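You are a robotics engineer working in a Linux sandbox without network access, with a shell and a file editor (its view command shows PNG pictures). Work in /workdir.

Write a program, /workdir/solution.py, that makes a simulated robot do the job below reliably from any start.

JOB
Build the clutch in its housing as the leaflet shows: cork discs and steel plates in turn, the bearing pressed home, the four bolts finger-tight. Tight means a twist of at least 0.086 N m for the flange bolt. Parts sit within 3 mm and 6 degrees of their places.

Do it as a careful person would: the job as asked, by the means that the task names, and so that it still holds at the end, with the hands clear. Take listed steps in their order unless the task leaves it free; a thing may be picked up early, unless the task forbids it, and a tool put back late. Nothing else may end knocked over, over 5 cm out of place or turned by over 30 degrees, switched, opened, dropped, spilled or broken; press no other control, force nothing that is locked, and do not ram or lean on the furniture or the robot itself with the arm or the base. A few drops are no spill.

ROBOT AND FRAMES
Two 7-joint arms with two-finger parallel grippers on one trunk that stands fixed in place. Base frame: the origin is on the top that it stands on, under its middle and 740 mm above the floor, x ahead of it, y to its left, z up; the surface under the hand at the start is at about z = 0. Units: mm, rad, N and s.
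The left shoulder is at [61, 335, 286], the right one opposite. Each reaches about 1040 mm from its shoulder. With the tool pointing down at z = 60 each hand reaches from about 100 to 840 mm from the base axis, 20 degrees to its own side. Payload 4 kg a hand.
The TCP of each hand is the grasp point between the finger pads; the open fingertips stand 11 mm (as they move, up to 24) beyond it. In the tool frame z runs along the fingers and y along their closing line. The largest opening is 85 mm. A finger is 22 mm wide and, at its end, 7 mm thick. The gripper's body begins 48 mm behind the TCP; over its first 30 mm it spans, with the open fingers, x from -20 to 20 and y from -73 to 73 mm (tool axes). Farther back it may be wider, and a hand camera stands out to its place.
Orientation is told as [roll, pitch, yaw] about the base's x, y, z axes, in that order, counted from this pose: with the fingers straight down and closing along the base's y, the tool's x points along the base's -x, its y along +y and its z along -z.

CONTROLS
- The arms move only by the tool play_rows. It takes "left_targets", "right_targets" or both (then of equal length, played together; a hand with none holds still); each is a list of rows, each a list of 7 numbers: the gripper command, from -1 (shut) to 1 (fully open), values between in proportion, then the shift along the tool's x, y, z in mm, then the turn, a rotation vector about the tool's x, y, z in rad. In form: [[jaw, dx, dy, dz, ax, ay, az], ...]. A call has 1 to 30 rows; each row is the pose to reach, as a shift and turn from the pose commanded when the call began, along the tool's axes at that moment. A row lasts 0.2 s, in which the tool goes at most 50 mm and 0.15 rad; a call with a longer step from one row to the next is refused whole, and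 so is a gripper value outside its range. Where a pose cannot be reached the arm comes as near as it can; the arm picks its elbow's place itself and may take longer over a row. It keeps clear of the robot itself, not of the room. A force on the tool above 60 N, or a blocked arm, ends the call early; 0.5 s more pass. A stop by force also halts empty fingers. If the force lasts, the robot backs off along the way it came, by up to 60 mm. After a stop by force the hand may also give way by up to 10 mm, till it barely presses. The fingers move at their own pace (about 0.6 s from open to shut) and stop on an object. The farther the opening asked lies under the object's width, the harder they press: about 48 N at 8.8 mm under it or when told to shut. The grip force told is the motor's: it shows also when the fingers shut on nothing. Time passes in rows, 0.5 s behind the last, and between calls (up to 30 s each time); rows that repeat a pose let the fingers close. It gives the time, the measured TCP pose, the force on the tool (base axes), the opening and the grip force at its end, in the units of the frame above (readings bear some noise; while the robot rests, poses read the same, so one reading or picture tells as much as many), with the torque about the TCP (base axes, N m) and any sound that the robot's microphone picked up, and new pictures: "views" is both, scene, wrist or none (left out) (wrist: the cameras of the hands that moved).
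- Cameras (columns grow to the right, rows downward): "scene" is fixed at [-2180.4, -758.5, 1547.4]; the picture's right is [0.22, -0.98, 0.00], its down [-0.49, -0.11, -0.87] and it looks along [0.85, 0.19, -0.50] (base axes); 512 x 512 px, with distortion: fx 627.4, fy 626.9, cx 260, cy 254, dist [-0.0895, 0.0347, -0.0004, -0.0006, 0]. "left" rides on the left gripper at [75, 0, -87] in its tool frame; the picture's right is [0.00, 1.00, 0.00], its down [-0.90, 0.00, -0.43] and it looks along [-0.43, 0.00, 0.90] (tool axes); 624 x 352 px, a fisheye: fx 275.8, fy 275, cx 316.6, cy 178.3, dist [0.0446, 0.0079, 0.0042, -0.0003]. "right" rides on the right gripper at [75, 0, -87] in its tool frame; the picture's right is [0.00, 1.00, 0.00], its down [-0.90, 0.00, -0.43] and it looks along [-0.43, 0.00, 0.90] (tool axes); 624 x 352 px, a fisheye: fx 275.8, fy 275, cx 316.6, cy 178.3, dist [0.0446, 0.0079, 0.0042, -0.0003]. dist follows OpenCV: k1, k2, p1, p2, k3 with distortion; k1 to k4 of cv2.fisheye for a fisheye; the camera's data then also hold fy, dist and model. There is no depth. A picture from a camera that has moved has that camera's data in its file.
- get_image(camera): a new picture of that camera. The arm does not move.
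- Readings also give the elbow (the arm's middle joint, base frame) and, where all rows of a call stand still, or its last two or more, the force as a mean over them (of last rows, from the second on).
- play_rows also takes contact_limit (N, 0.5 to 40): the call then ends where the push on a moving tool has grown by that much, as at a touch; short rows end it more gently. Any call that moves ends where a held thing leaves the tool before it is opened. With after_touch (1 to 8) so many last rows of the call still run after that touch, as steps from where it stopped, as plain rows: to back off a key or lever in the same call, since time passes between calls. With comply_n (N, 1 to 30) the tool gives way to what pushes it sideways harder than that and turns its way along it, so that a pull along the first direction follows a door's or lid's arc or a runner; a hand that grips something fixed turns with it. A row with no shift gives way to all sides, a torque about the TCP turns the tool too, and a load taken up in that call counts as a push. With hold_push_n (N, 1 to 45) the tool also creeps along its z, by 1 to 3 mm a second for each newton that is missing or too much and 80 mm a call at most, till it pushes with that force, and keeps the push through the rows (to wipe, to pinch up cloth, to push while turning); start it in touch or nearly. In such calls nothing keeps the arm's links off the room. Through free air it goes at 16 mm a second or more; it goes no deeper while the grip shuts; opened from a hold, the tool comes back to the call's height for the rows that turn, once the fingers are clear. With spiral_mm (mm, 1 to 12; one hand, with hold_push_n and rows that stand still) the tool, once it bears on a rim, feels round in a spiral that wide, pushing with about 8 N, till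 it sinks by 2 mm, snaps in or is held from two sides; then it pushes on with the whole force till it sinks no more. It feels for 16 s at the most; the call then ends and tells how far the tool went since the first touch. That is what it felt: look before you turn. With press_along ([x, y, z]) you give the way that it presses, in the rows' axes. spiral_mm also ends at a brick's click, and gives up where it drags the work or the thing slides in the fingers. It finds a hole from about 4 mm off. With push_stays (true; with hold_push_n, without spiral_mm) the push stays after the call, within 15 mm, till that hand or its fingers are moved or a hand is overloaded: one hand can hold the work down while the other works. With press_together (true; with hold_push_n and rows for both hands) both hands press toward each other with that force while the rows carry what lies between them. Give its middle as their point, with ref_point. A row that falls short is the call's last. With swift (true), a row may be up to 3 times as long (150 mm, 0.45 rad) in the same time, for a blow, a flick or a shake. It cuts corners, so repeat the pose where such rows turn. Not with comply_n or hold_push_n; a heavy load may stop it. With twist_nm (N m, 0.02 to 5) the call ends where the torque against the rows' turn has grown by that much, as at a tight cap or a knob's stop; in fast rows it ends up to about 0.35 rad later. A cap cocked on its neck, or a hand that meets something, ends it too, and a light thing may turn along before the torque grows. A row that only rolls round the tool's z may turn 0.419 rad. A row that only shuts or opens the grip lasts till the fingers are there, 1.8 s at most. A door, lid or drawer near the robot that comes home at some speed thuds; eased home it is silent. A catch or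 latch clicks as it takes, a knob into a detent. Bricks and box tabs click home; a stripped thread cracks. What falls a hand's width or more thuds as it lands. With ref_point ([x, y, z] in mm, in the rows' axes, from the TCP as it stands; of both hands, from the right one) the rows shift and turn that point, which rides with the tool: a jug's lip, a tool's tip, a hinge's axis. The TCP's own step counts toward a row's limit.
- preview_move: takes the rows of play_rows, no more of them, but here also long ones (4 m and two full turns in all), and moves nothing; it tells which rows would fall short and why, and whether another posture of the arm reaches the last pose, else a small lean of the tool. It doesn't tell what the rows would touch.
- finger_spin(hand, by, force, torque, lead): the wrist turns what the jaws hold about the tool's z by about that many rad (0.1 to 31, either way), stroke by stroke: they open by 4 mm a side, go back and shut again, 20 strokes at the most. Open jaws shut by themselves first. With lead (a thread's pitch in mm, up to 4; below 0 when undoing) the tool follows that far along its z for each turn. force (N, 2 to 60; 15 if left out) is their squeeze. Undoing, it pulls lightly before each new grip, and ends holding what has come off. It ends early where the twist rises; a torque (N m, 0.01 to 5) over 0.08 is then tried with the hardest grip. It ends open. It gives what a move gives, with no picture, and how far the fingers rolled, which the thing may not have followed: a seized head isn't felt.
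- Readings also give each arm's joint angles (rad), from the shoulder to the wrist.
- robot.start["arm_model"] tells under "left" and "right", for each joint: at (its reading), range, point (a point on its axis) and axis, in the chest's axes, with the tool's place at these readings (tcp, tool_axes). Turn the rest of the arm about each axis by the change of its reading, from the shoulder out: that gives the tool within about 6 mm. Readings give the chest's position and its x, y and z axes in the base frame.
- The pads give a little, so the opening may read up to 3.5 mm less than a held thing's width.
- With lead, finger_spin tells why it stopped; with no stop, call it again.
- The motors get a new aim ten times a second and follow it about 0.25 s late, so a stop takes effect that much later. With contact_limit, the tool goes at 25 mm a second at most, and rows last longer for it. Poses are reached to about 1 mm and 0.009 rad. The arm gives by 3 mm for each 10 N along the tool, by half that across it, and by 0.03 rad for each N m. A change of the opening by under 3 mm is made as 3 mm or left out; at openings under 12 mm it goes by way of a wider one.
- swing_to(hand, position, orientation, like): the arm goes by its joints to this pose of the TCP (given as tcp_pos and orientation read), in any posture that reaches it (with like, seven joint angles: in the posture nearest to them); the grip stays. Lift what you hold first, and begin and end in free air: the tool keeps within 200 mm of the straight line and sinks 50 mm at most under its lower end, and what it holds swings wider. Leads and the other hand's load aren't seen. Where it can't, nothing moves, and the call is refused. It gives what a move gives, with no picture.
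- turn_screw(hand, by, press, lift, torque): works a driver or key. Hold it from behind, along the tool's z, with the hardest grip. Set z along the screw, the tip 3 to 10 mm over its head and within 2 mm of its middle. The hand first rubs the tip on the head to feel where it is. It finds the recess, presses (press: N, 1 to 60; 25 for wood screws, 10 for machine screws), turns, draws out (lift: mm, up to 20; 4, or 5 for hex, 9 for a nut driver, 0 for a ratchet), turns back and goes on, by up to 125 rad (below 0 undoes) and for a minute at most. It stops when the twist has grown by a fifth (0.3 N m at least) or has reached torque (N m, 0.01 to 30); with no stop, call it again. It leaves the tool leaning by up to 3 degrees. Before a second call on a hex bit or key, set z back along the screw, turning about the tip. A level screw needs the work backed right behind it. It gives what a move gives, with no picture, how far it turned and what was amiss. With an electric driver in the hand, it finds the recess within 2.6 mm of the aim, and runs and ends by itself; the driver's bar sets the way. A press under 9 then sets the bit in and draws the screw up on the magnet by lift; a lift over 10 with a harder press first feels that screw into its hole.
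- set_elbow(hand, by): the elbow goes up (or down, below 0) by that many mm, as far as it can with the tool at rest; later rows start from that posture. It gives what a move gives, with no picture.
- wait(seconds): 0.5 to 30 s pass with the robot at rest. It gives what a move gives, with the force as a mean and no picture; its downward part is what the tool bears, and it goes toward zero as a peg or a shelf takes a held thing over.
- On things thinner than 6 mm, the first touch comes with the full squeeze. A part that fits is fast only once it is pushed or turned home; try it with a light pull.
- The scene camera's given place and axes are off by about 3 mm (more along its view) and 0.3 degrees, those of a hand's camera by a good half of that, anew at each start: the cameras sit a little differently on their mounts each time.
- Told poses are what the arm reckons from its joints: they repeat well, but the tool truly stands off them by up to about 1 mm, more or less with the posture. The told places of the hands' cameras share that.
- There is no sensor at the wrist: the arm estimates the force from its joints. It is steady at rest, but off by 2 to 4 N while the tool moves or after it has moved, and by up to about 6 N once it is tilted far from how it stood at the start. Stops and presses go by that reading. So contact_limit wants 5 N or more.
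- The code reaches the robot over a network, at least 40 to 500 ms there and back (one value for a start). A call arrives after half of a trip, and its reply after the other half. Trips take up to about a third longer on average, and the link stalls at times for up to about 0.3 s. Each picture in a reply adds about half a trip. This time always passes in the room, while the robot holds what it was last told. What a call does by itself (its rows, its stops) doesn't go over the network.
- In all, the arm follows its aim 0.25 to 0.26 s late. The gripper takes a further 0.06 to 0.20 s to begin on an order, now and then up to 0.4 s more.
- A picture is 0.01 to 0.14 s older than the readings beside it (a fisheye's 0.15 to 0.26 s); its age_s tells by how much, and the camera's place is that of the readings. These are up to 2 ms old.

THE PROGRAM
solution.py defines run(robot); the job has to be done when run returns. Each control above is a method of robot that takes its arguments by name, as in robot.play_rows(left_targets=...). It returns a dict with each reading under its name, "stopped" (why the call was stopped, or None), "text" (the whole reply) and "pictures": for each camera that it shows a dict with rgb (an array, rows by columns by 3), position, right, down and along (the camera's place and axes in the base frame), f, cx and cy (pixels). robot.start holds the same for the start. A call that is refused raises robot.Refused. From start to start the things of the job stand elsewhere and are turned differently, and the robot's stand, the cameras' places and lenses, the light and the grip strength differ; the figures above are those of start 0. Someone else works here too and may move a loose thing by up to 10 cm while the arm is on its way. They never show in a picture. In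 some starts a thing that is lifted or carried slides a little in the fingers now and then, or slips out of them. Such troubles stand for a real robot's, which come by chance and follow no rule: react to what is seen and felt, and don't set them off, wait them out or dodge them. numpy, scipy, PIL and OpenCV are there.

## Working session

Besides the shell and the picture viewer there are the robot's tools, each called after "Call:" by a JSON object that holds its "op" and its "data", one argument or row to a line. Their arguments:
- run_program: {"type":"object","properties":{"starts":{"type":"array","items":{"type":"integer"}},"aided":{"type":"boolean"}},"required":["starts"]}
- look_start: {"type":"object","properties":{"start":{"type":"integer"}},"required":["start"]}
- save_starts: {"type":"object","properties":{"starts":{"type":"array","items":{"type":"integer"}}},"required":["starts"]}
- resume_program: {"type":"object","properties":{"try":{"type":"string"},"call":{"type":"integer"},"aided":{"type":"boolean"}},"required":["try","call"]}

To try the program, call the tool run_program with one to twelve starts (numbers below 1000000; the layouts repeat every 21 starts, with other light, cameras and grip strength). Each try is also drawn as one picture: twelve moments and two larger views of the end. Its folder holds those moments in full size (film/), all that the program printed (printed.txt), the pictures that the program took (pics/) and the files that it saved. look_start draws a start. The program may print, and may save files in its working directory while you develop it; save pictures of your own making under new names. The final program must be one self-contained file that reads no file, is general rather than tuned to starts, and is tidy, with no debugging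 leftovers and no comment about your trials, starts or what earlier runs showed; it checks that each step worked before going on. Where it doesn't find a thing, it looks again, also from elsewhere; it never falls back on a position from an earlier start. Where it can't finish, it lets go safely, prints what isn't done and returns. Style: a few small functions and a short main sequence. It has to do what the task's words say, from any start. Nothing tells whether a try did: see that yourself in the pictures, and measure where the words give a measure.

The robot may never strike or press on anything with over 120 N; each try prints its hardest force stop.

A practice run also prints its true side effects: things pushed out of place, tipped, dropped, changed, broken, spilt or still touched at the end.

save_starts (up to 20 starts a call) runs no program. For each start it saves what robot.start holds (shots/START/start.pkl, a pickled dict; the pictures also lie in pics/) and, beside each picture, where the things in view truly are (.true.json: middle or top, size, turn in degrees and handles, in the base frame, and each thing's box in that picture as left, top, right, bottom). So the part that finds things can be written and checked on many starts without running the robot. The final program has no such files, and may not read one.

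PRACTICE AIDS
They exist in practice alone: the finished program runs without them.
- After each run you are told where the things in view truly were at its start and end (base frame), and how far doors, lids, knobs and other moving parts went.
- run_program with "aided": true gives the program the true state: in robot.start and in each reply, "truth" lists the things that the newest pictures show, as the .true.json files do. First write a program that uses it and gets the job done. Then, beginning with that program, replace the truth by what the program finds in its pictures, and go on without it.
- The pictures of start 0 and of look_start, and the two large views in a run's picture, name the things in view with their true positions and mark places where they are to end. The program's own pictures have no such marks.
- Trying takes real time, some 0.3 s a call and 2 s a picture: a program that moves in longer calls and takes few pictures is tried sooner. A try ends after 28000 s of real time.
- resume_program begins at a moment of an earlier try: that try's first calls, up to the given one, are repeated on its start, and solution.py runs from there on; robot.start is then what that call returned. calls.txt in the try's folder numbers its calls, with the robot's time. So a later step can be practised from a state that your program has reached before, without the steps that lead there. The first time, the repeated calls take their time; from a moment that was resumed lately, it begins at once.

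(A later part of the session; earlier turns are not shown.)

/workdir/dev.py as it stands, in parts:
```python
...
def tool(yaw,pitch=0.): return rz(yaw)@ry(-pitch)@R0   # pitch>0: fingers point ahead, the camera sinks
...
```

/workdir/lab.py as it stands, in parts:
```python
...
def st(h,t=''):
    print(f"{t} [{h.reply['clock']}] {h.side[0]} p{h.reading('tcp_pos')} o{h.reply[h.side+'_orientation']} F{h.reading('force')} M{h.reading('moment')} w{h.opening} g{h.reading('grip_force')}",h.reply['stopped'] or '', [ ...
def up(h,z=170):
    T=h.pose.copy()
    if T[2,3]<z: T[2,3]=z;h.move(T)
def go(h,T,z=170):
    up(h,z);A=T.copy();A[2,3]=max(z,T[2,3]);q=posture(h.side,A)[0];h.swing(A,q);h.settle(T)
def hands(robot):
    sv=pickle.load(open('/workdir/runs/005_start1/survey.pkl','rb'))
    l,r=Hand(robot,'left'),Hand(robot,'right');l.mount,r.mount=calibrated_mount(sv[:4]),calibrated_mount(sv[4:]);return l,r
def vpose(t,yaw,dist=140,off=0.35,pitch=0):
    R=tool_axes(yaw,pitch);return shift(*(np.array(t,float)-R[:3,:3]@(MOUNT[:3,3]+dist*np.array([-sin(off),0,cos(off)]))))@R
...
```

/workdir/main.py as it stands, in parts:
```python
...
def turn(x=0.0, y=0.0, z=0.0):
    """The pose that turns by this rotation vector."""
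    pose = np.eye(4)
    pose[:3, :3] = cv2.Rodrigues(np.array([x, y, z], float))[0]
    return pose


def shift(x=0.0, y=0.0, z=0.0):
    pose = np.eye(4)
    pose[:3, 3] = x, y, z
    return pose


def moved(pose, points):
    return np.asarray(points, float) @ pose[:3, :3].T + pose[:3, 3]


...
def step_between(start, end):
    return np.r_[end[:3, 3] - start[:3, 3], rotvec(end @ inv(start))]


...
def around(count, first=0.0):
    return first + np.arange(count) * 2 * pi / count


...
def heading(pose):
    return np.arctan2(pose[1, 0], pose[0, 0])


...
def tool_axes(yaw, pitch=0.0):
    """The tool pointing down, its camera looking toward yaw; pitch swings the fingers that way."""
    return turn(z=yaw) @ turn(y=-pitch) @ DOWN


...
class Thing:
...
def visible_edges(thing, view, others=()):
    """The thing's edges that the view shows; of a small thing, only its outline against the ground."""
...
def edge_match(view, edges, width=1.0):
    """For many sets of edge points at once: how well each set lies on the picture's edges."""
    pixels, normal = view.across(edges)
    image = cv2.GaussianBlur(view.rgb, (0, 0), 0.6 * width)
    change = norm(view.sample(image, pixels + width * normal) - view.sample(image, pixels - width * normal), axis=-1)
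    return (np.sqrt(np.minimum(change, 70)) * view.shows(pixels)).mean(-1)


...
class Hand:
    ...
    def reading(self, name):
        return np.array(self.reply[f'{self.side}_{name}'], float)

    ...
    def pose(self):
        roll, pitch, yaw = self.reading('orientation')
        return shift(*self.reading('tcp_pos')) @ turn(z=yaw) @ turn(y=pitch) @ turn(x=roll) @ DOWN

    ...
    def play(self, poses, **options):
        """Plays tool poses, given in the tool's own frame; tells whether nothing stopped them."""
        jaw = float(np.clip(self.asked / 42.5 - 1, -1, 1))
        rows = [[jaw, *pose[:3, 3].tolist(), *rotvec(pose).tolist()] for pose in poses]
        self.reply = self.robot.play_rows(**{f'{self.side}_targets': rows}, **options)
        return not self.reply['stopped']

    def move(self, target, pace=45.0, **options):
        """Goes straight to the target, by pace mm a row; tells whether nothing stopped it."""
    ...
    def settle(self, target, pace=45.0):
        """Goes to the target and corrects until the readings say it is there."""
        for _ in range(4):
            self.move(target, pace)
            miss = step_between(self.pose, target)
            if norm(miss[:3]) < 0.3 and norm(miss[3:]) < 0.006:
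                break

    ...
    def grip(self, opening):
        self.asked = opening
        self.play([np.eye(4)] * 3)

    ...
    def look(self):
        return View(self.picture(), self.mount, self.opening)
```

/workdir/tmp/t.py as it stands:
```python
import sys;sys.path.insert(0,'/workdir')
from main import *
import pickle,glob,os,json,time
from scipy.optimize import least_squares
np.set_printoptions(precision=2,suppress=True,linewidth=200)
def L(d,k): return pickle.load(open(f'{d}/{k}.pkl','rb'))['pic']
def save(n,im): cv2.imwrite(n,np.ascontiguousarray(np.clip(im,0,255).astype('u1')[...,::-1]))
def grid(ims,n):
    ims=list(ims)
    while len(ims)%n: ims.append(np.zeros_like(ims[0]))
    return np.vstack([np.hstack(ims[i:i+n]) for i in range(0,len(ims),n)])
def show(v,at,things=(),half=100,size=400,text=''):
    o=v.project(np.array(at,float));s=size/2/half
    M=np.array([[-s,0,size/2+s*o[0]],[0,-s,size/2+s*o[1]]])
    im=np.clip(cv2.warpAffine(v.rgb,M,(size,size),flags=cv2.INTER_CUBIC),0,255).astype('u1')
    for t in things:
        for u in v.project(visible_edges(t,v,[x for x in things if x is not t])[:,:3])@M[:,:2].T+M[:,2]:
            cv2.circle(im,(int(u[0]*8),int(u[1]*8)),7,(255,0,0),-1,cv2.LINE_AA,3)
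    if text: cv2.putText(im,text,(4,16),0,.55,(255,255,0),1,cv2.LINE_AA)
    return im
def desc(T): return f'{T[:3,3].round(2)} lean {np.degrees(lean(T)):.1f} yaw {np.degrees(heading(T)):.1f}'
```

```bash
cd /workdir; cat > tmp/a.py <<'E'
from t import *
sv=pickle.load(open('/workdir/runs/005_start1/survey.pkl','rb'))
ims=[]
for k in ['wash0','wash1','strip0','strip1','boltb0','pin0']:
    p=L('../runs/003_start1',k);ims.append(cv2.resize(p['rgb'][::-1,::-1],None,fx=1.25,fy=1.25))
save('a.png',grid(ims,2))
E
cd tmp; python a.py; cat mont.py
```

```text
import cv2,numpy as np,json,pickle
for g in range(4):
    rows=[]
    for s in range(g*5,g*5+5):
        a=cv2.imread(f'shots/{s}/pics/000_right.png');b=cv2.imread(f'shots/{s}/pics/000_left.png');c=cv2.imread(f'shots/{s}/pics/000_scene.png')
        c=cv2.resize(c[150:400,100:450],(493,352))
        r=np.hstack([a,b,c]);cv2.putText(r,str(s),(5,30),0,1,(0,255,255),2);rows.append(r)
    cv2.imwrite(f'tmp/m{g}.png',np.vstack(rows))
for s in range(20):
    th={}
    for c in ['scene','left','right']:
        for t in json.load(open(f'shots/{s}/pics/000_{c}.true.json'))['things']:
            th[(t['name'],tuple(t['centre']))]=t
    st=pickle.load(open(f'shots/{s}/start.pkl','rb'))
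    print('== ',s,st['left_tcp_pos'],st['right_tcp_pos'],st['left_orientation'],st['right_orientation'],st['chest position'])
    print('   ',' | '.join(f"{t['name']} {[int(v) for v in t['centre']]} y{int(t['yaw'])}"+(f" t{t['tilt']}" if t['tilt'] else '') for t in th.values()))
```

View /workdir/tmp/a.png

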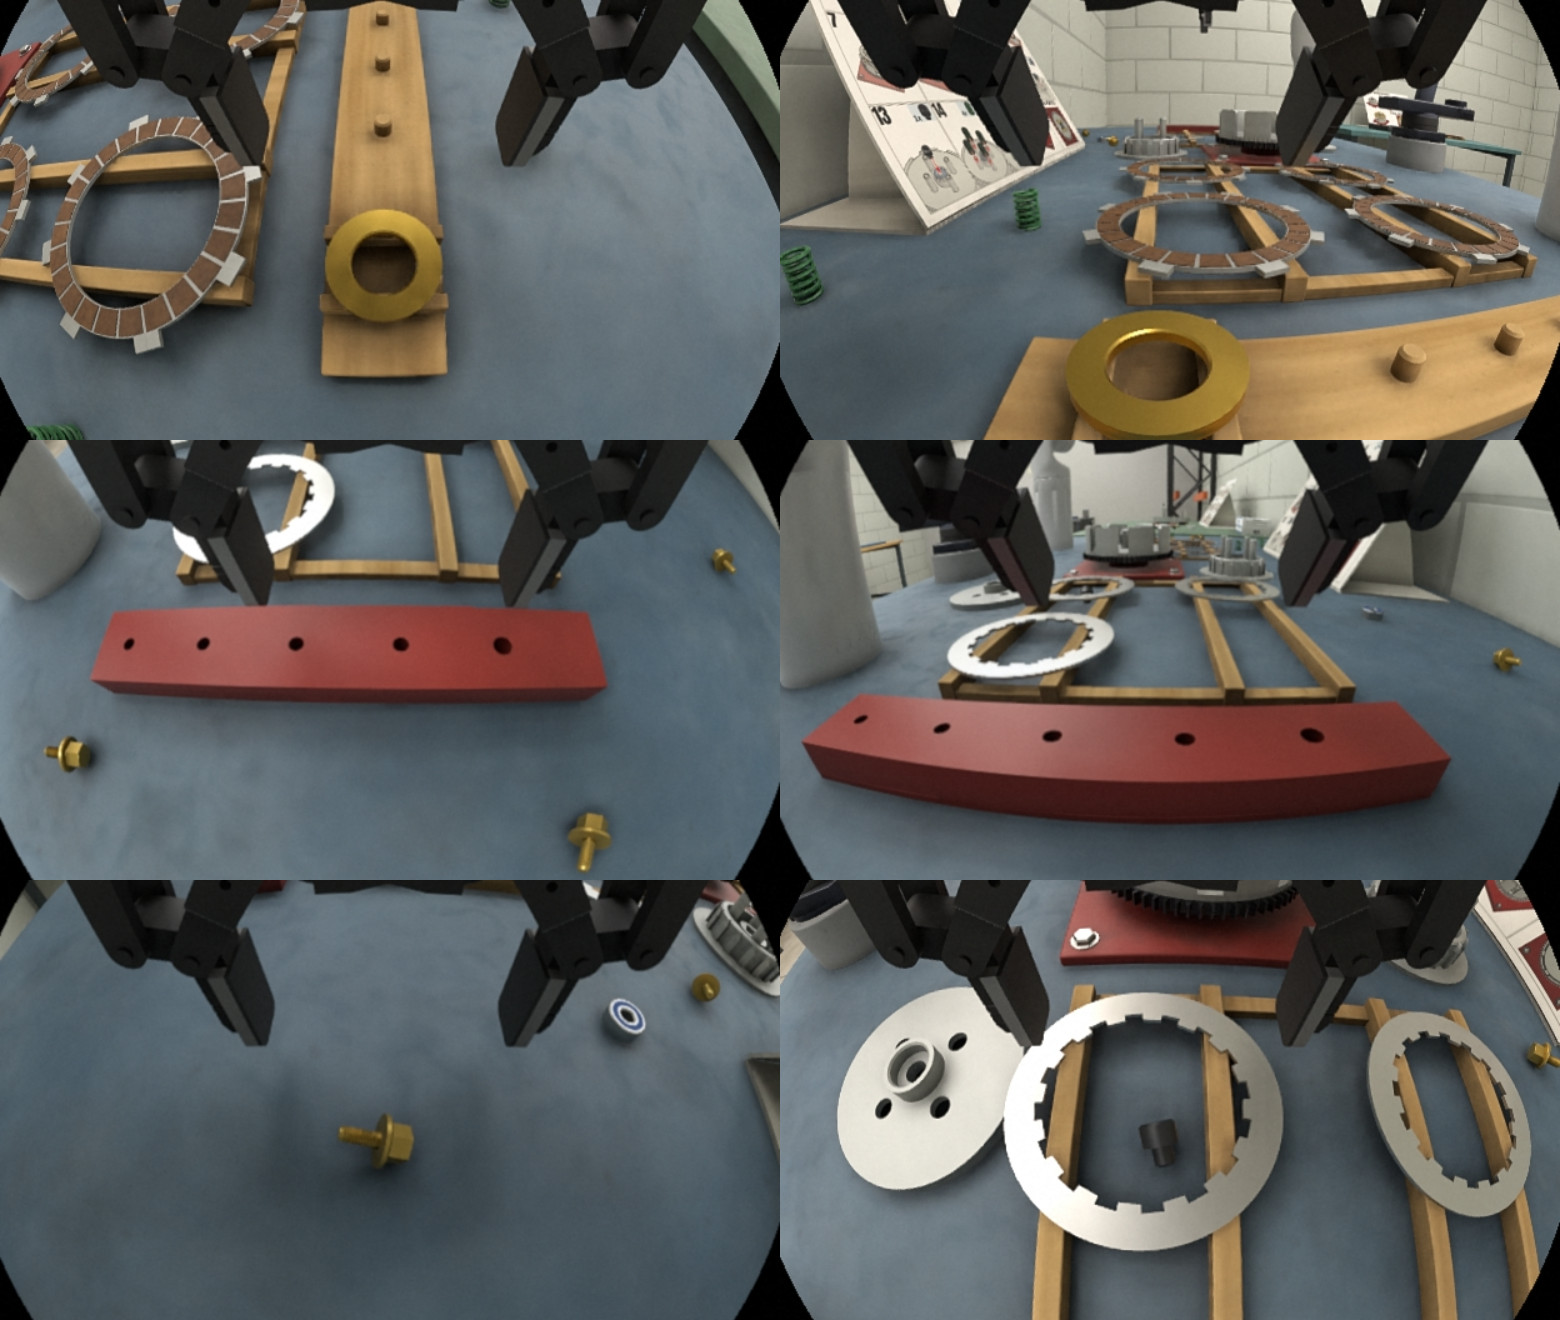

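```bash
cd /workdir; python - <<'E'
import json,glob
th={}
for f in glob.glob('shots/1/pics/*.true.json')+glob.glob('runs/00[36]_start1/pics/*.true.json'):
    for t in json.load(open(f))['things']: th[(t['name'],tuple(t['centre']))]=t
for t in th.values(): print(t['name'],t['centre'],t['size'],t['yaw'],t['tilt'])
E
tail -5 runs/006_start1/calls.txt; grep -n "TRUE\|true" runs/003_start1/printed.txt | head -30; sed -n 1,60p runs/003_start1/solution.py
```

```text
thrust washer [418.0, 425.0, 18.0] [40.0, 40.0, 4.0] -90.0 0
clutch centre [435.0, -23.0, 27.0] [108.0, 108.0, 54.0] -90.0 0
cork disc [246.0, 165.0, 14.0] [122.0, 122.0, 3.0] -78.0 0
plain steel plate [244.0, -168.0, 13.0] [108.0, 108.0, 2.0] -83.0 0
cork disc [246.0, 315.0, 14.0] [122.0, 122.0, 3.0] -60.0 0
plain steel plate [243.0, -318.0, 13.0] [108.0, 108.0, 2.0] -69.0 0
cork disc [396.0, 165.0, 14.0] [122.0, 122.0, 3.0] -42.0 0
plain steel plate [394.0, -169.0, 13.0] [108.0, 108.0, 2.0] -55.0 0
cork disc [396.0, 315.0, 14.0] [122.0, 122.0, 3.0] -24.0 0
spring plate [137.0, -152.0, 9.0] [110.0, 110.0, 18.0] 92.0 0
lifter pin [252.0, -182.0, 7.0] [14.0, 14.0, 17.0] 44.0 67
green spring [212.0, 513.0, 12.0] [17.0, 17.0, 24.0] 142.0 0
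green spring [501.0, 287.0, 12.0] [17.0, 17.0, 24.0] 88.0 0
green spring [585.0, 388.0, 12.0] [17.0, 17.0, 24.0] -111.0 0
green spring [351.0, 496.0, 12.0] [17.0, 17.0, 24.0] -172.0 0
release bearing [540.0, -216.0, 5.0] [22.0, 22.0, 9.0] 41.0 0
134 154.7 s play_rows
135 156.1 s play_rows
136 157.2 s play_rows
137 157.3 s get_image
138 157.4 s get_image
import sys;sys.path.insert(0,'/workdir')
from dev import *
np.set_printoptions(precision=3,suppress=True,linewidth=200)
def shoot(h,name,t,views):
    for i,(yaw,pit,dist,off) in enumerate(views):
        p,R=view(t,yaw,pit,dist,off);q=ik(h.side,p,R)
        if not ok(q): print(name,i,'no ik',q);continue
        h.sync();h.go([*h.p[:2],max(h.p[2],170)])
        try: swing(h,[*p[:2],max(p[2],170)],R)
        except h.r.Refused as e: print(name,i,'refused',e);continue
        h.go(p,R,hold=2);h.show(f'{name}{i}');h.pic(f'{name}{i}')
        if i==0: print(q,h.last[h.side+'_joint angles'])
    h.sync();h.go([*h.p[:2],max(h.p[2],170)])
def run(robot):
    h=Hand(robot,'right');l=Hand(robot,'left');P=np.pi
    shoot(h,'hous',[265,0,50],[(-P/2,0,150,0.35),(P,0,150,0.35),(0,0,150,0.35),(0,-0.4,140,0.4),(P/2,0.5,130,0.2),(-P/2,0.5,130,0.2)])
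    shoot(h,'cen',[435,-23,45],[(P,0,130,0.3),(0,0,130,0.3),(0,-0.4,140,0.4),(P/2,0.7,110,0.1),(0,0.7,120,0.1)])
    shoot(h,'steel',[394,-169,14],[(P,-0.4,140,0.4),(P/2,0.8,110,0.1)])
    shoot(h,'bear',[540,-216,5],[(0.,0,118,0.3),(0.,0.8,75,0.)])
    shoot(h,'bolta',[506,-132,7],[(0.,0,118,0.3),(0.,0.8,75,0.)])
    shoot(h,'boltb',[603,-336,7],[(P,0,118,0.3),(P/2,0.8,75,0.),(-P/2,0.8,75,0.),(0,0.8,75,0.)])
    shoot(h,'boltc',[418,-505,7],[(P/2,0,118,0.3),(P/2,0.8,75,0.)])
    shoot(h,'strip',[330,-450,15],[(P/2,0,140,0.3),(P/2,0.7,100,0.)])
    swing(h,[300,-500,300],tool(P))
    shoot(l,'pin',[252,-182,7],[(P/2,0,130,0.3),(0,0,130,0.3),(-1.,0.7,100,0.)])
    shoot(l,'plate',[137,-152,9],[(P/2,-0.3,145,0.35),(P,0,135,0.35),(P,0.7,120,0.1),(-P/2,0.8,100,0.1)])
    shoot(l,'cork',[396,165,15],[(P,-0.4,140,0.4),(-P/2,0.8,110,0.1)])
    shoot(l,'wash',[418,425,18],[(P,0,120,0.3),(-P/2,0.8,80,0.)])
    shoot(l,'spr',[501,287,12],[(P,0,120,0.3),(P,0.8,75,0.)])
    print(l.last['text'])
    l.sync();l.go([200,300,150],tool(P));print(l.last['text'])
```

```bash
cd /workdir; cat >> lab.py <<'E'
class Lab:
    def __init__(s,robot):
        s.robot=robot;s.l,s.r=hands(robot);s.ims=[];s.H=Thing(HOUSING,shift(276.44,0.22,0.3))
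    def take(s,l,kind,T,grasp,w,yaw):
        go(l,vpose(moved(T,(0,0,kind.height/2)),yaw,150));l.grip(min(85,w+16));t=fit(Thing(kind,T),[l.look()],give=(5,5,1,.02,.02,.3));print(kind.name,desc(t.pose),t.score)
        G=grasp(t.pose);l.settle(shift(z=25)@G);l.move(G,10);l.grip(0);st(l,'gripped');l.move(shift(z=25)@G,10)
        hold=inv(G)@t.pose;v=l.look();h=fit(Thing(kind,v.tool@hold),[v],give=(2,2,2,.05,.05,.1));print(' in hand',step_between(v.tool@hold,h.pose),h.score);s.ims.append(show(v,h.middle,[h],150 if kind.radius>30 else 60));return inv(v.tool)@h.pose
    def put(s,l,kind,hold,goal,z0,z1,w,limit=10):
        go(l,shift(z=z0+4)@goal@inv(hold))
        l.settle(shift(z=z0+2)@goal@inv(hold));l.move(shift(z=z1)@goal@inv(hold),4,contact_limit=limit);st(l,'down');print('  part z',(l.pose@hold)[2,3])
        if w is None: return
        l.grip(l.opening+w);s.after(l,kind)
    def after(s,l,kind):
        up(l,150);v=l.look();s.ims.append(show(v,s.H.pose[:3,3]+[0,0,60],[],120));truth(s.robot,[kind.name],s.H.pose[:2,3])
    def done(s): save('sheet.png',grid(s.ims,4))
def truth(robot,names,near=None):
    for t in robot.get_image(camera='left')['truth']:
        if any(n in t['name'] for n in names) and (near is None or norm(t['centre'][:2]-near)<70): print('   TRUE',t['name'],t['centre'],t['yaw'],t['tilt'])
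E
cat > solution.py <<'E'
import sys;sys.path.insert(0,'/workdir')
from lab import *
def run(robot):
    s=Lab(robot);l,r,H=s.l,s.r,s.H
    go(r,shift(300,-600,300)@tool_axes(pi))
    hold=s.take(l,WASHER,shift(418,425,16),lambda T:shift(*T[:3,3])@shift(z=tip(40)-.5)@tool_axes(pi/2),40,pi/2)
    s.put(l,WASHER,hold,H.pose@turn(z=heading(tool_axes(pi)@hold)),64,35.5,10)
    hold=s.take(l,CENTRE,shift(435,-23,0),lambda T:T@shift(z=34+tip(58))@tool_axes(pi*.75),70,pi*.75)
    s.put(l,CENTRE,hold,H.pose,64,37,12,15)
    def wall(r0,r1,a): return lambda T:T@turn(z=a)@shift((r0+r1)/2,0,tip(12)-1)@tool_axes(pi/2)
    corks=[(396,165,-42+45),(246,165,-78+90),(246,315,-60+45),(396,315,-24+45)];steels=[(394,-169,-55+45),(244,-168,-83+90),(243,-318,-69+67.5)]
    for k in range(7):
        if k%2==0:
            x,y,a=corks[k//2];hold=s.take(l,CORK,shift(x,y,12)@turn(z=radians(a)),wall(42.1,55,radians(22.5)),13,pi/2+.3);s.put(l,CORK,hold,H.pose,72,69.7,6)
        else:
            x,y,a=steels[k//2];hold=s.take(l,STEEL,shift(x,y,12)@turn(z=radians(a)),wall(37,54,radians(90+11.25)),17,pi);s.put(l,STEEL,hold,H.pose,72,69.7,6)
        s.ims.pop(-2)
    hold=s.take(l,PLATE,shift(137,-152,0)@turn(z=radians(2)),lambda T:T@shift(z=9+tip(29))@tool_axes(pi/2),29,pi/2)
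    s.put(l,PLATE,hold,H.pose,94,62,6)
    hold=s.take(l,BEARING,shift(540,-216,0),lambda T:shift(*T[:3,3])@shift(z=4+tip(22))@tool_axes(pi*.75),22,pi*.75)
    s.put(l,BEARING,hold,H.pose@turn(z=heading(tool_axes(pi)@hold)),80,74,None)
    l.grip(30);s.after(l,BEARING)
    s.done()
E
```

```text
(no output)
```

Call:
{"op": "run_program", "data": {
  "starts": [1],
  "aided": true
}}

```text
start 1: the program ran to its end; ended at 424 s after 335 calls; force stops 0; side effects: none; picture: runs/007_start1/film.png
truly, at the start (base frame, mm): thrust washer middle [418.0, 425.0, 18.0], turned -90.0 degrees; clutch centre middle [435.0, -23.0, 27.0], turned -90.0 degrees; cork disc middle [246.0, 165.0, 14.0], turned -78.0 degrees; plain steel plate middle [244.0, -168.0, 13.0], turned -83.0 degrees; cork disc middle [246.0, 315.0, 14.0], turned -60.0 degrees; plain steel plate middle [243.0, -318.0, 13.0], turned -69.0 degrees; cork disc middle [396.0, 165.0, 14.0], turned -42.0 degrees; plain steel plate middle [394.0, -169.0, 13.0], turned -55.0 degrees; cork disc middle [396.0, 315.0, 14.0], turned -24.0 degrees; spring plate middle [137.0, -152.0, 9.0], turned 92.0 degrees; lifter pin middle [252.0, -182.0, 7.0], turned 44.0 degrees; green spring middle [212.0, 513.0, 12.0], turned 142.0 degrees; green spring middle [501.0, 287.0, 12.0], turned 88.0 degrees; green spring middle [585.0, 388.0, 12.0], turned -111.0 degrees; green spring middle [351.0, 496.0, 12.0], turned -172.0 degrees; release bearing middle [540.0, -216.0, 5.0], turned 41.0 degrees
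truly, at the end (base frame, mm): clutch centre middle [276.0, 0.0, 65.0], turned -89.0 degrees; cork disc middle [276.0, 0.0, 49.0], turned -90.0 degrees; plain steel plate middle [245.0, -168.0, 13.0], turned -83.0 degrees; cork disc middle [276.0, 0.0, 52.0], turned -45.0 degrees; cork disc middle [276.0, 0.0, 44.0], turned -45.0 degrees; cork disc middle [276.0, 0.0, 57.0], turned -45.0 degrees; spring plate middle [276.0, 0.0, 69.0], turned 91.0 degrees; lifter pin middle [252.0, -182.0, 7.0], turned 44.0 degrees; green spring middle [212.0, 513.0, 12.0], turned 142.0 degrees; green spring middle [501.0, 287.0, 12.0], turned 88.0 degrees; green spring middle [585.0, 388.0, 12.0], turned -111.0 degrees; green spring middle [351.0, 496.0, 12.0], turned -172.0 degrees; release bearing middle [276.0, 0.0, 77.0], turned 85.0 degrees; flange bolt middle [415.0, -513.0, 10.0], turned 60.0 degrees; flange bolt middle [166.0, -483.0, 10.0], turned 5.0 degrees; flange bolt middle [509.0, -134.0, 10.0], turned 143.0 degrees
] F[-0.6 -2.3  1.6] M[0.14 0.08 0.2 ] w12.5 g34.1  
 in hand [ 0.65 -0.2  -0.98 -0.   -0.01  0.  ] 0.9223300970873787
down [276.5] l p[321.6  18.3  94. ] o[0.012, -0.002, 1.958] F[-0.1 -1.3 -0.6] M[0.13 0.29 0.21] w12.5 g33.6  
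  part z 70.1967419715246
   TRUE cork disc [276.0, 0.0, 49.0] -90.0 0
   TRUE cork disc [276.0, 0.0, 52.0] -45.0 0
   TRUE cork disc [276.0, 0.0, 44.0] -44.0 0
steel plate [ 243.53 -318.07   12.  ] lean 0.3 yaw -3.9 0.1437908496732026
gripped [298.5] l p[ 237.1 -272.9   35.5] o[0.0, -0.002, -3.018] F[-0.1 -1.   3.4] M[ 0.03  0.2  -0.1 ] w15.5 g33.7  
 in hand [ 1.58 -0.35  0.01 -0.    0.    0.03] 0.7894736842105263
down [314.0] l p[268.3  45.5  93.1] o[-0.002, -0.003, -2.974] F[ 0.5 -2.3  1.7] M[0.26 0.14 0.12] w15.5 g33.7  
  part z 69.60647184257124
   TRUE plain steel plate [276.0, 0.0, 55.0] -65.0 0
   TRUE plain steel plate [276.0, 0.0, 46.0] -43.0 0
cork disc [398.25 316.51  12.3 ] lean 0.1 yaw 22.4 0.917910447761194
gripped [334.9] l p[431.9 350.7  36.5] o[-0.007, 0.002, 2.353] F[-0.4 -3.1  1.6] M[ 0.11  0.2  -0.08] w12.5 g34.0  
 in hand [ 0.8  -0.25  0.22 -0.02  0.01 -0.04] 0.912621359223301
down [349.6] l p[320.   21.7  94.9] o[-0.017, -0.005, 2.01] F[ 0.1 -2.9  1.2] M[0.33 0.03 0.2 ] w12.5 g33.8  
  part z 70.90967957448584
   TRUE cork disc [276.0, 0.0, 49.0] -90.0 0
   TRUE cork disc [276.0, 0.0, 52.0] -45.0 0
   TRUE cork disc [276.0, 0.0, 44.0] -45.0 0
   TRUE cork disc [276.0, 0.0, 57.0] -45.0 0
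spring plate [ 136.76 -151.89    0.06] lean 0.0 yaw 2.0 0.8636363636363636
gripped [368.2] l p[ 137.  -151.6   32.7] o[0.002, 0.007, 1.606] F[ 1.  -1.9  1. ] M[0.08 0.19 0.23] w28.8 g34.4  
 in hand [ 0.03  0.73 -0.38  0.01  0.   -0.  ] 0.8235294117647058
down [382.4] l p[276.2  -0.1 122.3] o[-0.002, 0.009, 1.567] F[ 2.2 -1.7  0.3] M[ 0.23  0.42 -0.06] w28.8 g33.9 stopped in row 5 (left hand): the force on the tool changed by as much as was asked; the commanded pose now lies on the row's line, as far along as the tool got 
  part z 89.21482424675955
   TRUE spring plate [276.0, 0.0, 69.0] 91.0 0
bearing [ 540.12 -215.11   -0.47] lean 0.0 yaw 0.0 0.7631578947368421
gripped [403.5] l p[ 539.5 -214.8   27.9] o[0.002, 0.002, 2.354] F[ 0.4 -1.9  1.3] M[0.05 0.05 0.08] w22.0 g33.5  
 in hand [ 0.54 -0.41  0.01  0.01  0.01  0.  ] 0.8461538461538461
down [421.6] l p[275.5   0.1 102.5] o[-0.002, 0.01, -3.142] F[ 1.  -1.3  1.6] M[0.04 0.35 0.32] w22.0 g33.6  
  part z 74.3806490475634
   TRUE release bearing [276.0, 0.0, 77.0] 85.0 0
```

View /workdir/runs/007_start1/sheet.png

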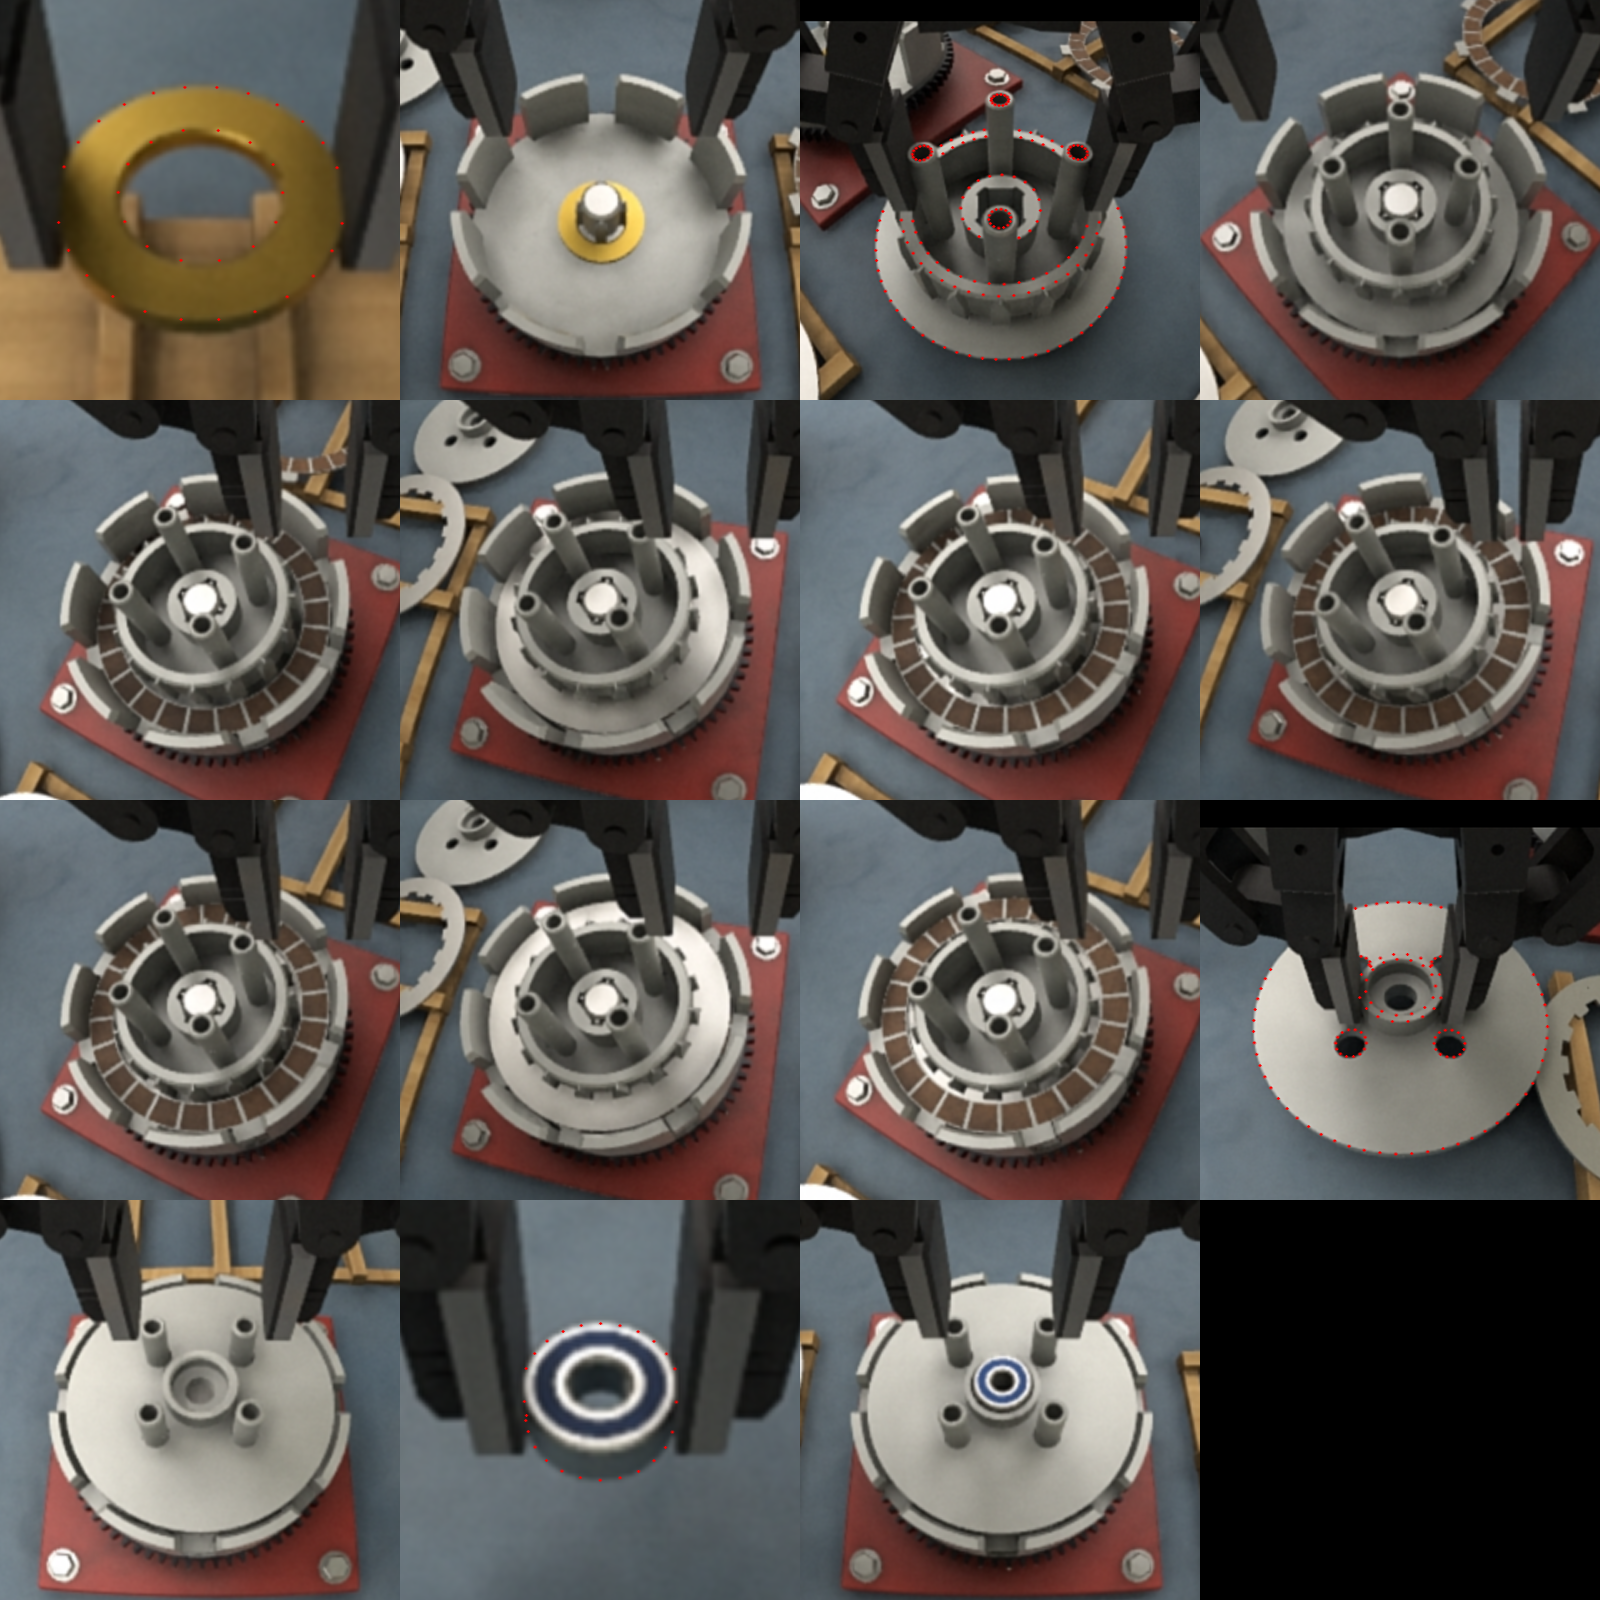

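```bash
cd /workdir; head -48 runs/007_start1/printed.txt | cut -c1-170
```

```text
thrust washer [417.95 424.99  15.93] lean 0.1 yaw -0.0 0.875
gripped [36.9] l p[417.1 425.2  37.3] o[0.003, 0.0, 1.571] F[-0.5 -1.7  0.7] M[ 0.   -0.06  0.21] w40.0 g33.5  
 in hand [0.01 0.08 0.4  0.   0.   0.  ] 0.7894736842105263
down [59.0] l p[275.8   0.1  57.4] o[-0.002, 0.006, -3.138] F[-4.1 -1.5  2.2] M[-0.05 -0.12  0.24] w40.0 g34.1  
  part z 35.75003900210656
   TRUE thrust washer [276.0, 0.0, 36.0] 0.0 0
clutch centre [435.31 -22.81   0.4 ] lean 0.1 yaw -0.5 0.8888888888888888
gripped [79.8] l p[434.3 -22.8  53.6] o[0.003, 0.002, 2.348] F[ 0.7 -2.4  0.3] M[0.18 0.12 0.27] w58.8 g33.4  
 in hand [ 0.67 -0.36  0.01 -0.   -0.01  0.  ] 0.8947368421052632
down [94.8] l p[276.4   0.1  91.3] o[0.008, -0.005, 2.355] F[-1.3 -5.3  3.7] M[0.22 0.06 0.13] w58.8 g33.6  
  part z 37.928337569476426
   TRUE clutch centre [276.0, 0.0, 65.0] -90.0 0
cork disc [396.13 164.79  12.2 ] lean 0.1 yaw 3.0 0.9312977099236641
gripped [112.8] l p[439.8 185.3  36.6] o[0.002, 0.0, 2.011] F[-2.4 -0.9  3.3] M[0.15 0.07 0.2 ] w12.5 g34.0  
 in hand [ 0.7  -0.02 -0.86 -0.   -0.    0.  ] 0.941747572815534
down [126.9] l p[320.2  19.   93.6] o[0.005, -0.005, 1.961] F[-1.3 -0.9  1.3] M[ 0.15 -0.01  0.29] w12.5 g33.9  
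  part z 69.57767595648284
   TRUE cork disc [276.0, 0.0, 44.0] -44.0 0
steel plate [ 394.86 -168.18   12.1 ] lean 0.1 yaw -10.4 0.8355263157894737
gripped [148.2] l p[ 394.4 -123.1   35. ] o[-0.002, 0.002, -3.128] F[-0.7 -1.4  1.5] M[0.15 0.13 0.2 ] w15.5 g33.3  
 in hand [ 1.75 -0.29  0.81 -0.01  0.    0.04] 0.7345132743362832
down [160.0] l p[267.4  44.8  93. ] o[-0.009, 0.0, -2.976] F[ 0.4 -2.3  0.3] M[ 0.24  0.27 -0.02] w15.5 g33.8  
  part z 70.00682200172454
   TRUE plain steel plate [276.0, 0.0, 46.0] -43.0 0
cork disc [245.74 164.59  11.42] lean 0.6 yaw 12.3 0.19117647058823528
gripped [182.7] l p[286.1 192.5  36.5] o[0.007, 0.009, 2.173] F[ 0.4 -1.7  7.5] M[0.23 0.17 0.09] w13.2 g33.7  
 in hand [ 0.52  0.54 -1.44 -0.01 -0.   -0.05] 0.7378640776699029
down [196.7] l p[320.3  20.   95.1] o[-0.004, -0.019, 2.005] F[-0.6 -2.4  1.9] M[0.27 0.19 0.26] w13.2 g33.5  
  part z 70.08091638472719
   TRUE cork disc [276.0, 0.0, 49.0] -90.0 0
   TRUE cork disc [276.0, 0.0, 44.0] -45.0 0
steel plate [ 244.88 -167.19   12.19] lean 0.0 yaw 6.6 0.8421052631578947
gripped [218.7] l p[ 231.3 -125.1   38.2] o[0.0, -0.005, -2.831] F[-0.1 -3.2  6. ] M[0.27 0.1  0.17] w0.0 g24.5  
 in hand [ 0.92  0.5  -0.66 -0.01  0.01 -0.02] 0.1834862385321101
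down [232.4] l p[264.9  44.   94.5] o[-0.006, 0.021, -2.927] F[ 0.1 -2.1  1.7] M[0.15 0.23 0.22] w0.0 g26.0  
  part z 70.197607994658
   TRUE plain steel plate [276.0, 0.0, 46.0] -43.0 0
cork disc [248.65 313.13  12.61] lean 0.1 yaw -13.6 0.9276315789473685
gripped [258.6] l p[296.7 320.6  36.6] o[0.003, -0.002, 1.728] F[-0.6 -2.3  1.6] M[0.14 0.08 0.2 ] w12.5 g34.1  
 in hand [ 0.65 -0.2  -0.98 -0.   -0.01  0.  ] 0.9223300970873787
down [276.5] l p[321.6  18.3  94. ] o[0.012, -0.002, 1.958] F[-0.1 -1.3 -0.6] M[0.13 0.29 0.21] w12.5 g33.6  
  part z 70.1967419715246
   TRUE cork disc [276.0, 0.0, 49.0] -90.0 0
   TRUE cork disc [276.0, 0.0, 52.0] -45.0 0
   TRUE cork disc [276.0, 0.0, 44.0] -44.0 0
steel plate [ 243.53 -318.07   12.  ] lean 0.3 yaw -3.9 0.1437908496732026
gripped [298.5] l p[ 237.1 -272.9   35.5] o[0.0, -0.002, -3.018] F[-0.1 -1.   3.4] M[ 0.03  0.2  -0.1 ] w15.5 g33.7  
 in hand [ 1.58 -0.35  0.01 -0.    0.    0.03] 0.7894736842105263
```

```bash
cd /workdir; cat >> lab.py <<'E'
def search(kind,mid,views,tilt):
    best=[]
    for a in around(24):
        R=turn(z=a)@turn(y=tilt)@turn(z=pi/6 if kind is BOLT and False else 0);t=Thing(kind,shift(*mid)@R@shift(z=-kind.height/2))
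        D=np.array([(x,y,0,0,0,0) for x in np.arange(-6,6.1,1.5) for y in np.arange(-6,6.1,1.5)])
        sc=sum(edge_match(v,visible_edges(t,v)[None]+D[:,None],1.5) for v in views)
        best.append((sc.max(),Thing(kind,shift(*D[sc.argmax(),:3])@t.pose)))
    best.sort(key=lambda b:-b[0])
    return max((fit(b[1],views,give=(3,3,1,.1,.1,.2),reaches=(3,2,1.5,1.5)) for b in best[:3]),key=lambda t:t.score)
def two(h,mid,yaw):
    vs=[]
    for d in (-.7,.7):
        go(h,vpose(mid,yaw+d,150));vs.append(h.look())
    return vs
def short(h,t=''):
    print(t,f"[{h.reply['clock']}] p{h.reading('tcp_pos')} F{h.reading('force')} M{h.reading('moment')} w{h.opening}",[l[:330] for l in h.reply['text'].split('\n') if ':' not in l[:32] and 'allow a turn' not in l or 'sound' in l or 'heard' in l or 'stop' in l or 'finger' in l] or '')
E
cat > solution.py <<'E'
import sys;sys.path.insert(0,'/workdir')
from lab import *
def run(robot):
    s=Lab(robot);l,r,H=s.l,s.r,s.H
    # press the bearing
    l.grip(0);l.settle(shift(z=86+tip(0))@H.pose@tool_axes(pi));l.move(shift(z=76+tip(0))@H.pose@tool_axes(pi),3,contact_limit=6);short(l,'touch')
    for f in (15,30,45):
        l.play([np.eye(4)]*8,hold_push_n=f);short(l,f'press {f}')
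    l.move(shift(z=8)@l.pose,5);l.grip(40);s.after(l,BEARING)
    for k,(x,y) in enumerate([(501,287),(351,496),(585,388)]):
        hold=s.take(l,SPRING,shift(x,y,0),lambda T:shift(*T[:3,3])@shift(z=15+tip(17))@tool_axes(pi),17,pi)
        a=[pi/4,-pi/4,3*pi/4][k]
        s.put(l,SPRING,hold,H.pose@shift(24*cos(a),24*sin(a))@turn(z=heading(tool_axes(pi)@hold)),94,78,6)
    go(l,shift(250,400,300)@tool_axes(pi))
    vs=two(r,(509,-134,10),pi);b=search(BOLT,(509,-134,10),vs,radians(107));print('bolt',b.middle,b.pose[:3,2],b.score)
    for v in vs:s.ims.append(show(v,b.middle,[b],50))
    vs=two(r,(415,-513,10),pi);c=search(BOLT,(415,-513,10),vs,radians(107));print('bolt',c.middle,c.pose[:3,2],c.score)
    for v in vs:s.ims.append(show(v,c.middle,[c],50))
    pickle.dump((b.pose,c.pose),open('/workdir/tmp/bolts.pkl','wb'))
    s.done()
E
```

```text
(no output)
```

Call:
{"op": "resume_program", "data": {
  "try": "007_start1",
  "call": 335,
  "aided": true
}}

```text
start 1: the program ran to its end; ended at 602 s after 135 calls; force stops 0; side effects: none; picture: runs/008_start1/film.png
truly, at the start (base frame, mm): thrust washer middle [418.0, 425.0, 18.0], turned -90.0 degrees; clutch centre middle [435.0, -23.0, 27.0], turned -90.0 degrees; cork disc middle [246.0, 165.0, 14.0], turned -78.0 degrees; plain steel plate middle [244.0, -168.0, 13.0], turned -83.0 degrees; cork disc middle [246.0, 315.0, 14.0], turned -60.0 degrees; plain steel plate middle [243.0, -318.0, 13.0], turned -69.0 degrees; cork disc middle [396.0, 165.0, 14.0], turned -42.0 degrees; plain steel plate middle [394.0, -169.0, 13.0], turned -55.0 degrees; cork disc middle [396.0, 315.0, 14.0], turned -24.0 degrees; spring plate middle [137.0, -152.0, 9.0], turned 92.0 degrees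; lifter pin middle [252.0, -182.0, 7.0], turned 44.0 degrees; green spring middle [212.0, 513.0, 12.0], turned 142.0 degrees; green spring middle [501.0, 287.0, 12.0], turned 88.0 degrees; green spring middle [585.0, 388.0, 12.0], turned -111.0 degrees; green spring middle [351.0, 496.0, 12.0], turned -172.0 degrees; release bearing middle [540.0, -216.0, 5.0], turned 41.0 degrees
truly, at the end (base frame, mm): clutch centre middle [276.0, 0.0, 65.0], turned -89.0 degrees; plain steel plate middle [245.0, -168.0, 13.0], turned -83.0 degrees; cork disc middle [276.0, 0.0, 57.0], turned -45.0 degrees; spring plate middle [276.0, 0.0, 69.0], turned 91.0 degrees; lifter pin middle [252.0, -182.0, 7.0], turned 44.0 degrees; green spring middle [212.0, 513.0, 12.0], turned 142.0 degrees; green spring middle [293.0, 17.0, 80.0], turned 80.0 degrees; green spring middle [258.0, 17.0, 80.0], turned -112.0 degrees; green spring middle [294.0, -17.0, 80.0], turned -173.0 degrees; release bearing middle [276.0, 0.0, 76.0], turned 85.0 degrees; flange bolt middle [415.0, -513.0, 10.0], turned 60.0 degrees; flange bolt middle [166.0, -483.0, 10.0], turned 5.0 degrees; flange bolt middle [509.0, -134.0, 10.0], turned 143.0 degrees; bolt board middle [306.0, -425.0, 10.0], turned 0.0 degrees; plate rest middle [320.0, -248.0, 6.0], turned -90.0 degrees; peg board middle [323.0, 425.0, 8.0], turned 180.0 degrees
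touch [432.1] p[276.8  -0.3 105.4] F[-0.8 -1.7  2.5] M[ 0.03 -0.18  0.04] w0.0 ["stopped in row 4 (left hand): the force on the tool changed by as much as was asked; the commanded pose now lies on the row's line, as far along as the tool got"]
press 15 [434.2] p[276.8  -0.5 105.2] F[-1.9 -1.  15.1] M[ 0.21 -0.09  0.04] w0.0 
press 30 [436.4] p[276.7  -0.4 104.4] F[-2.4  3.7 29.4] M[ 0.3  -0.03  0.07] w0.0 ['heard: snap']
press 45 [438.6] p[276.7  -0.4 104.4] F[-4.4  7.3 44.9] M[0.4  0.05 0.08] w0.0 
   TRUE release bearing [276.0, 0.0, 76.0] 85.0 0
spring [501.73 287.68  -0.1 ] lean 0.7 yaw -0.0 0.8181818181818182
gripped [459.3] l p[501.2 288.   39. ] o[0.0, -0.003, -3.141] F[ 0.2 -0.1  1.8] M[-0.14  0.16  0.15] w16.5 g33.9  
 in hand [-1.51 -0.08 -1.51 -0.01  0.05  0.  ] 0.925
down [475.1] l p[291.8  16.6 119.2] o[-0.009, 0.052, -3.14] F[-0.5 -0.3  0.7] M[0.24 0.22 0.18] w16.5 g33.9  
  part z 78.35240655992328
   TRUE spring plate [276.0, 0.0, 69.0] 91.0 0
   TRUE green spring [293.0, 17.0, 80.0] 80.0 0
spring [352.26 496.88  -0.48] lean 0.8 yaw -0.0 0.75
gripped [496.2] l p[352.4 497.1  38.9] o[-0.003, 0.002, 3.138] F[-1.  -0.8  2.4] M[-0.12  0.01  0.28] w16.5 g33.6  
 in hand [-2.13 -0.04 -1.14 -0.01  0.05  0.  ] 0.9487179487179487
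down [514.0] l p[292.7 -16.6 118.9] o[0.0, 0.066, 3.142] F[ 0.9 -1.4  0.2] M[0.08 0.31 0.12] w16.5 g33.8  
  part z 78.38675468014014
   TRUE spring plate [276.0, 0.0, 69.0] 91.0 0
   TRUE green spring [293.0, 17.0, 80.0] 80.0 0
   TRUE green spring [294.0, -17.0, 80.0] -173.0 0
spring [585.15 388.89   0.05] lean 0.4 yaw -0.2 0.7727272727272727
gripped [532.3] l p[585.2 389.   39.4] o[0.005, 0.007, 3.134] F[-0.2 -0.3  1.2] M[-0.19  0.01  0.18] w16.5 g33.6  
 in hand [-2.26  0.02 -2.12  0.    0.07  0.  ] 0.75
down [548.8] l p[259.3  17.7 128.7] o[-0.002, 0.072, -3.138] F[-0.6 -0.9  1. ] M[0.04 0.14 0.09] w16.5 g33.6 stopped in row 5 (left hand): the force on the tool changed by as much as was asked; the commanded pose now lies on the row's line, as far along as the tool got 
  part z 87.20292693494726
   TRUE spring plate [276.0, 0.0, 69.0] 91.0 0
   TRUE green spring [293.0, 17.0, 80.0] 80.0 0
   TRUE green spring [258.0, 17.0, 80.0] -112.0 0
   TRUE green spring [294.0, -17.0, 80.0] -173.0 0
bolt [ 510.22 -134.11    9.19] [-0.79  0.54 -0.3 ] 0.5867768595041323
bolt [ 415.29 -513.51    8.76] [ 0.5   0.81 -0.31] 0.55
```

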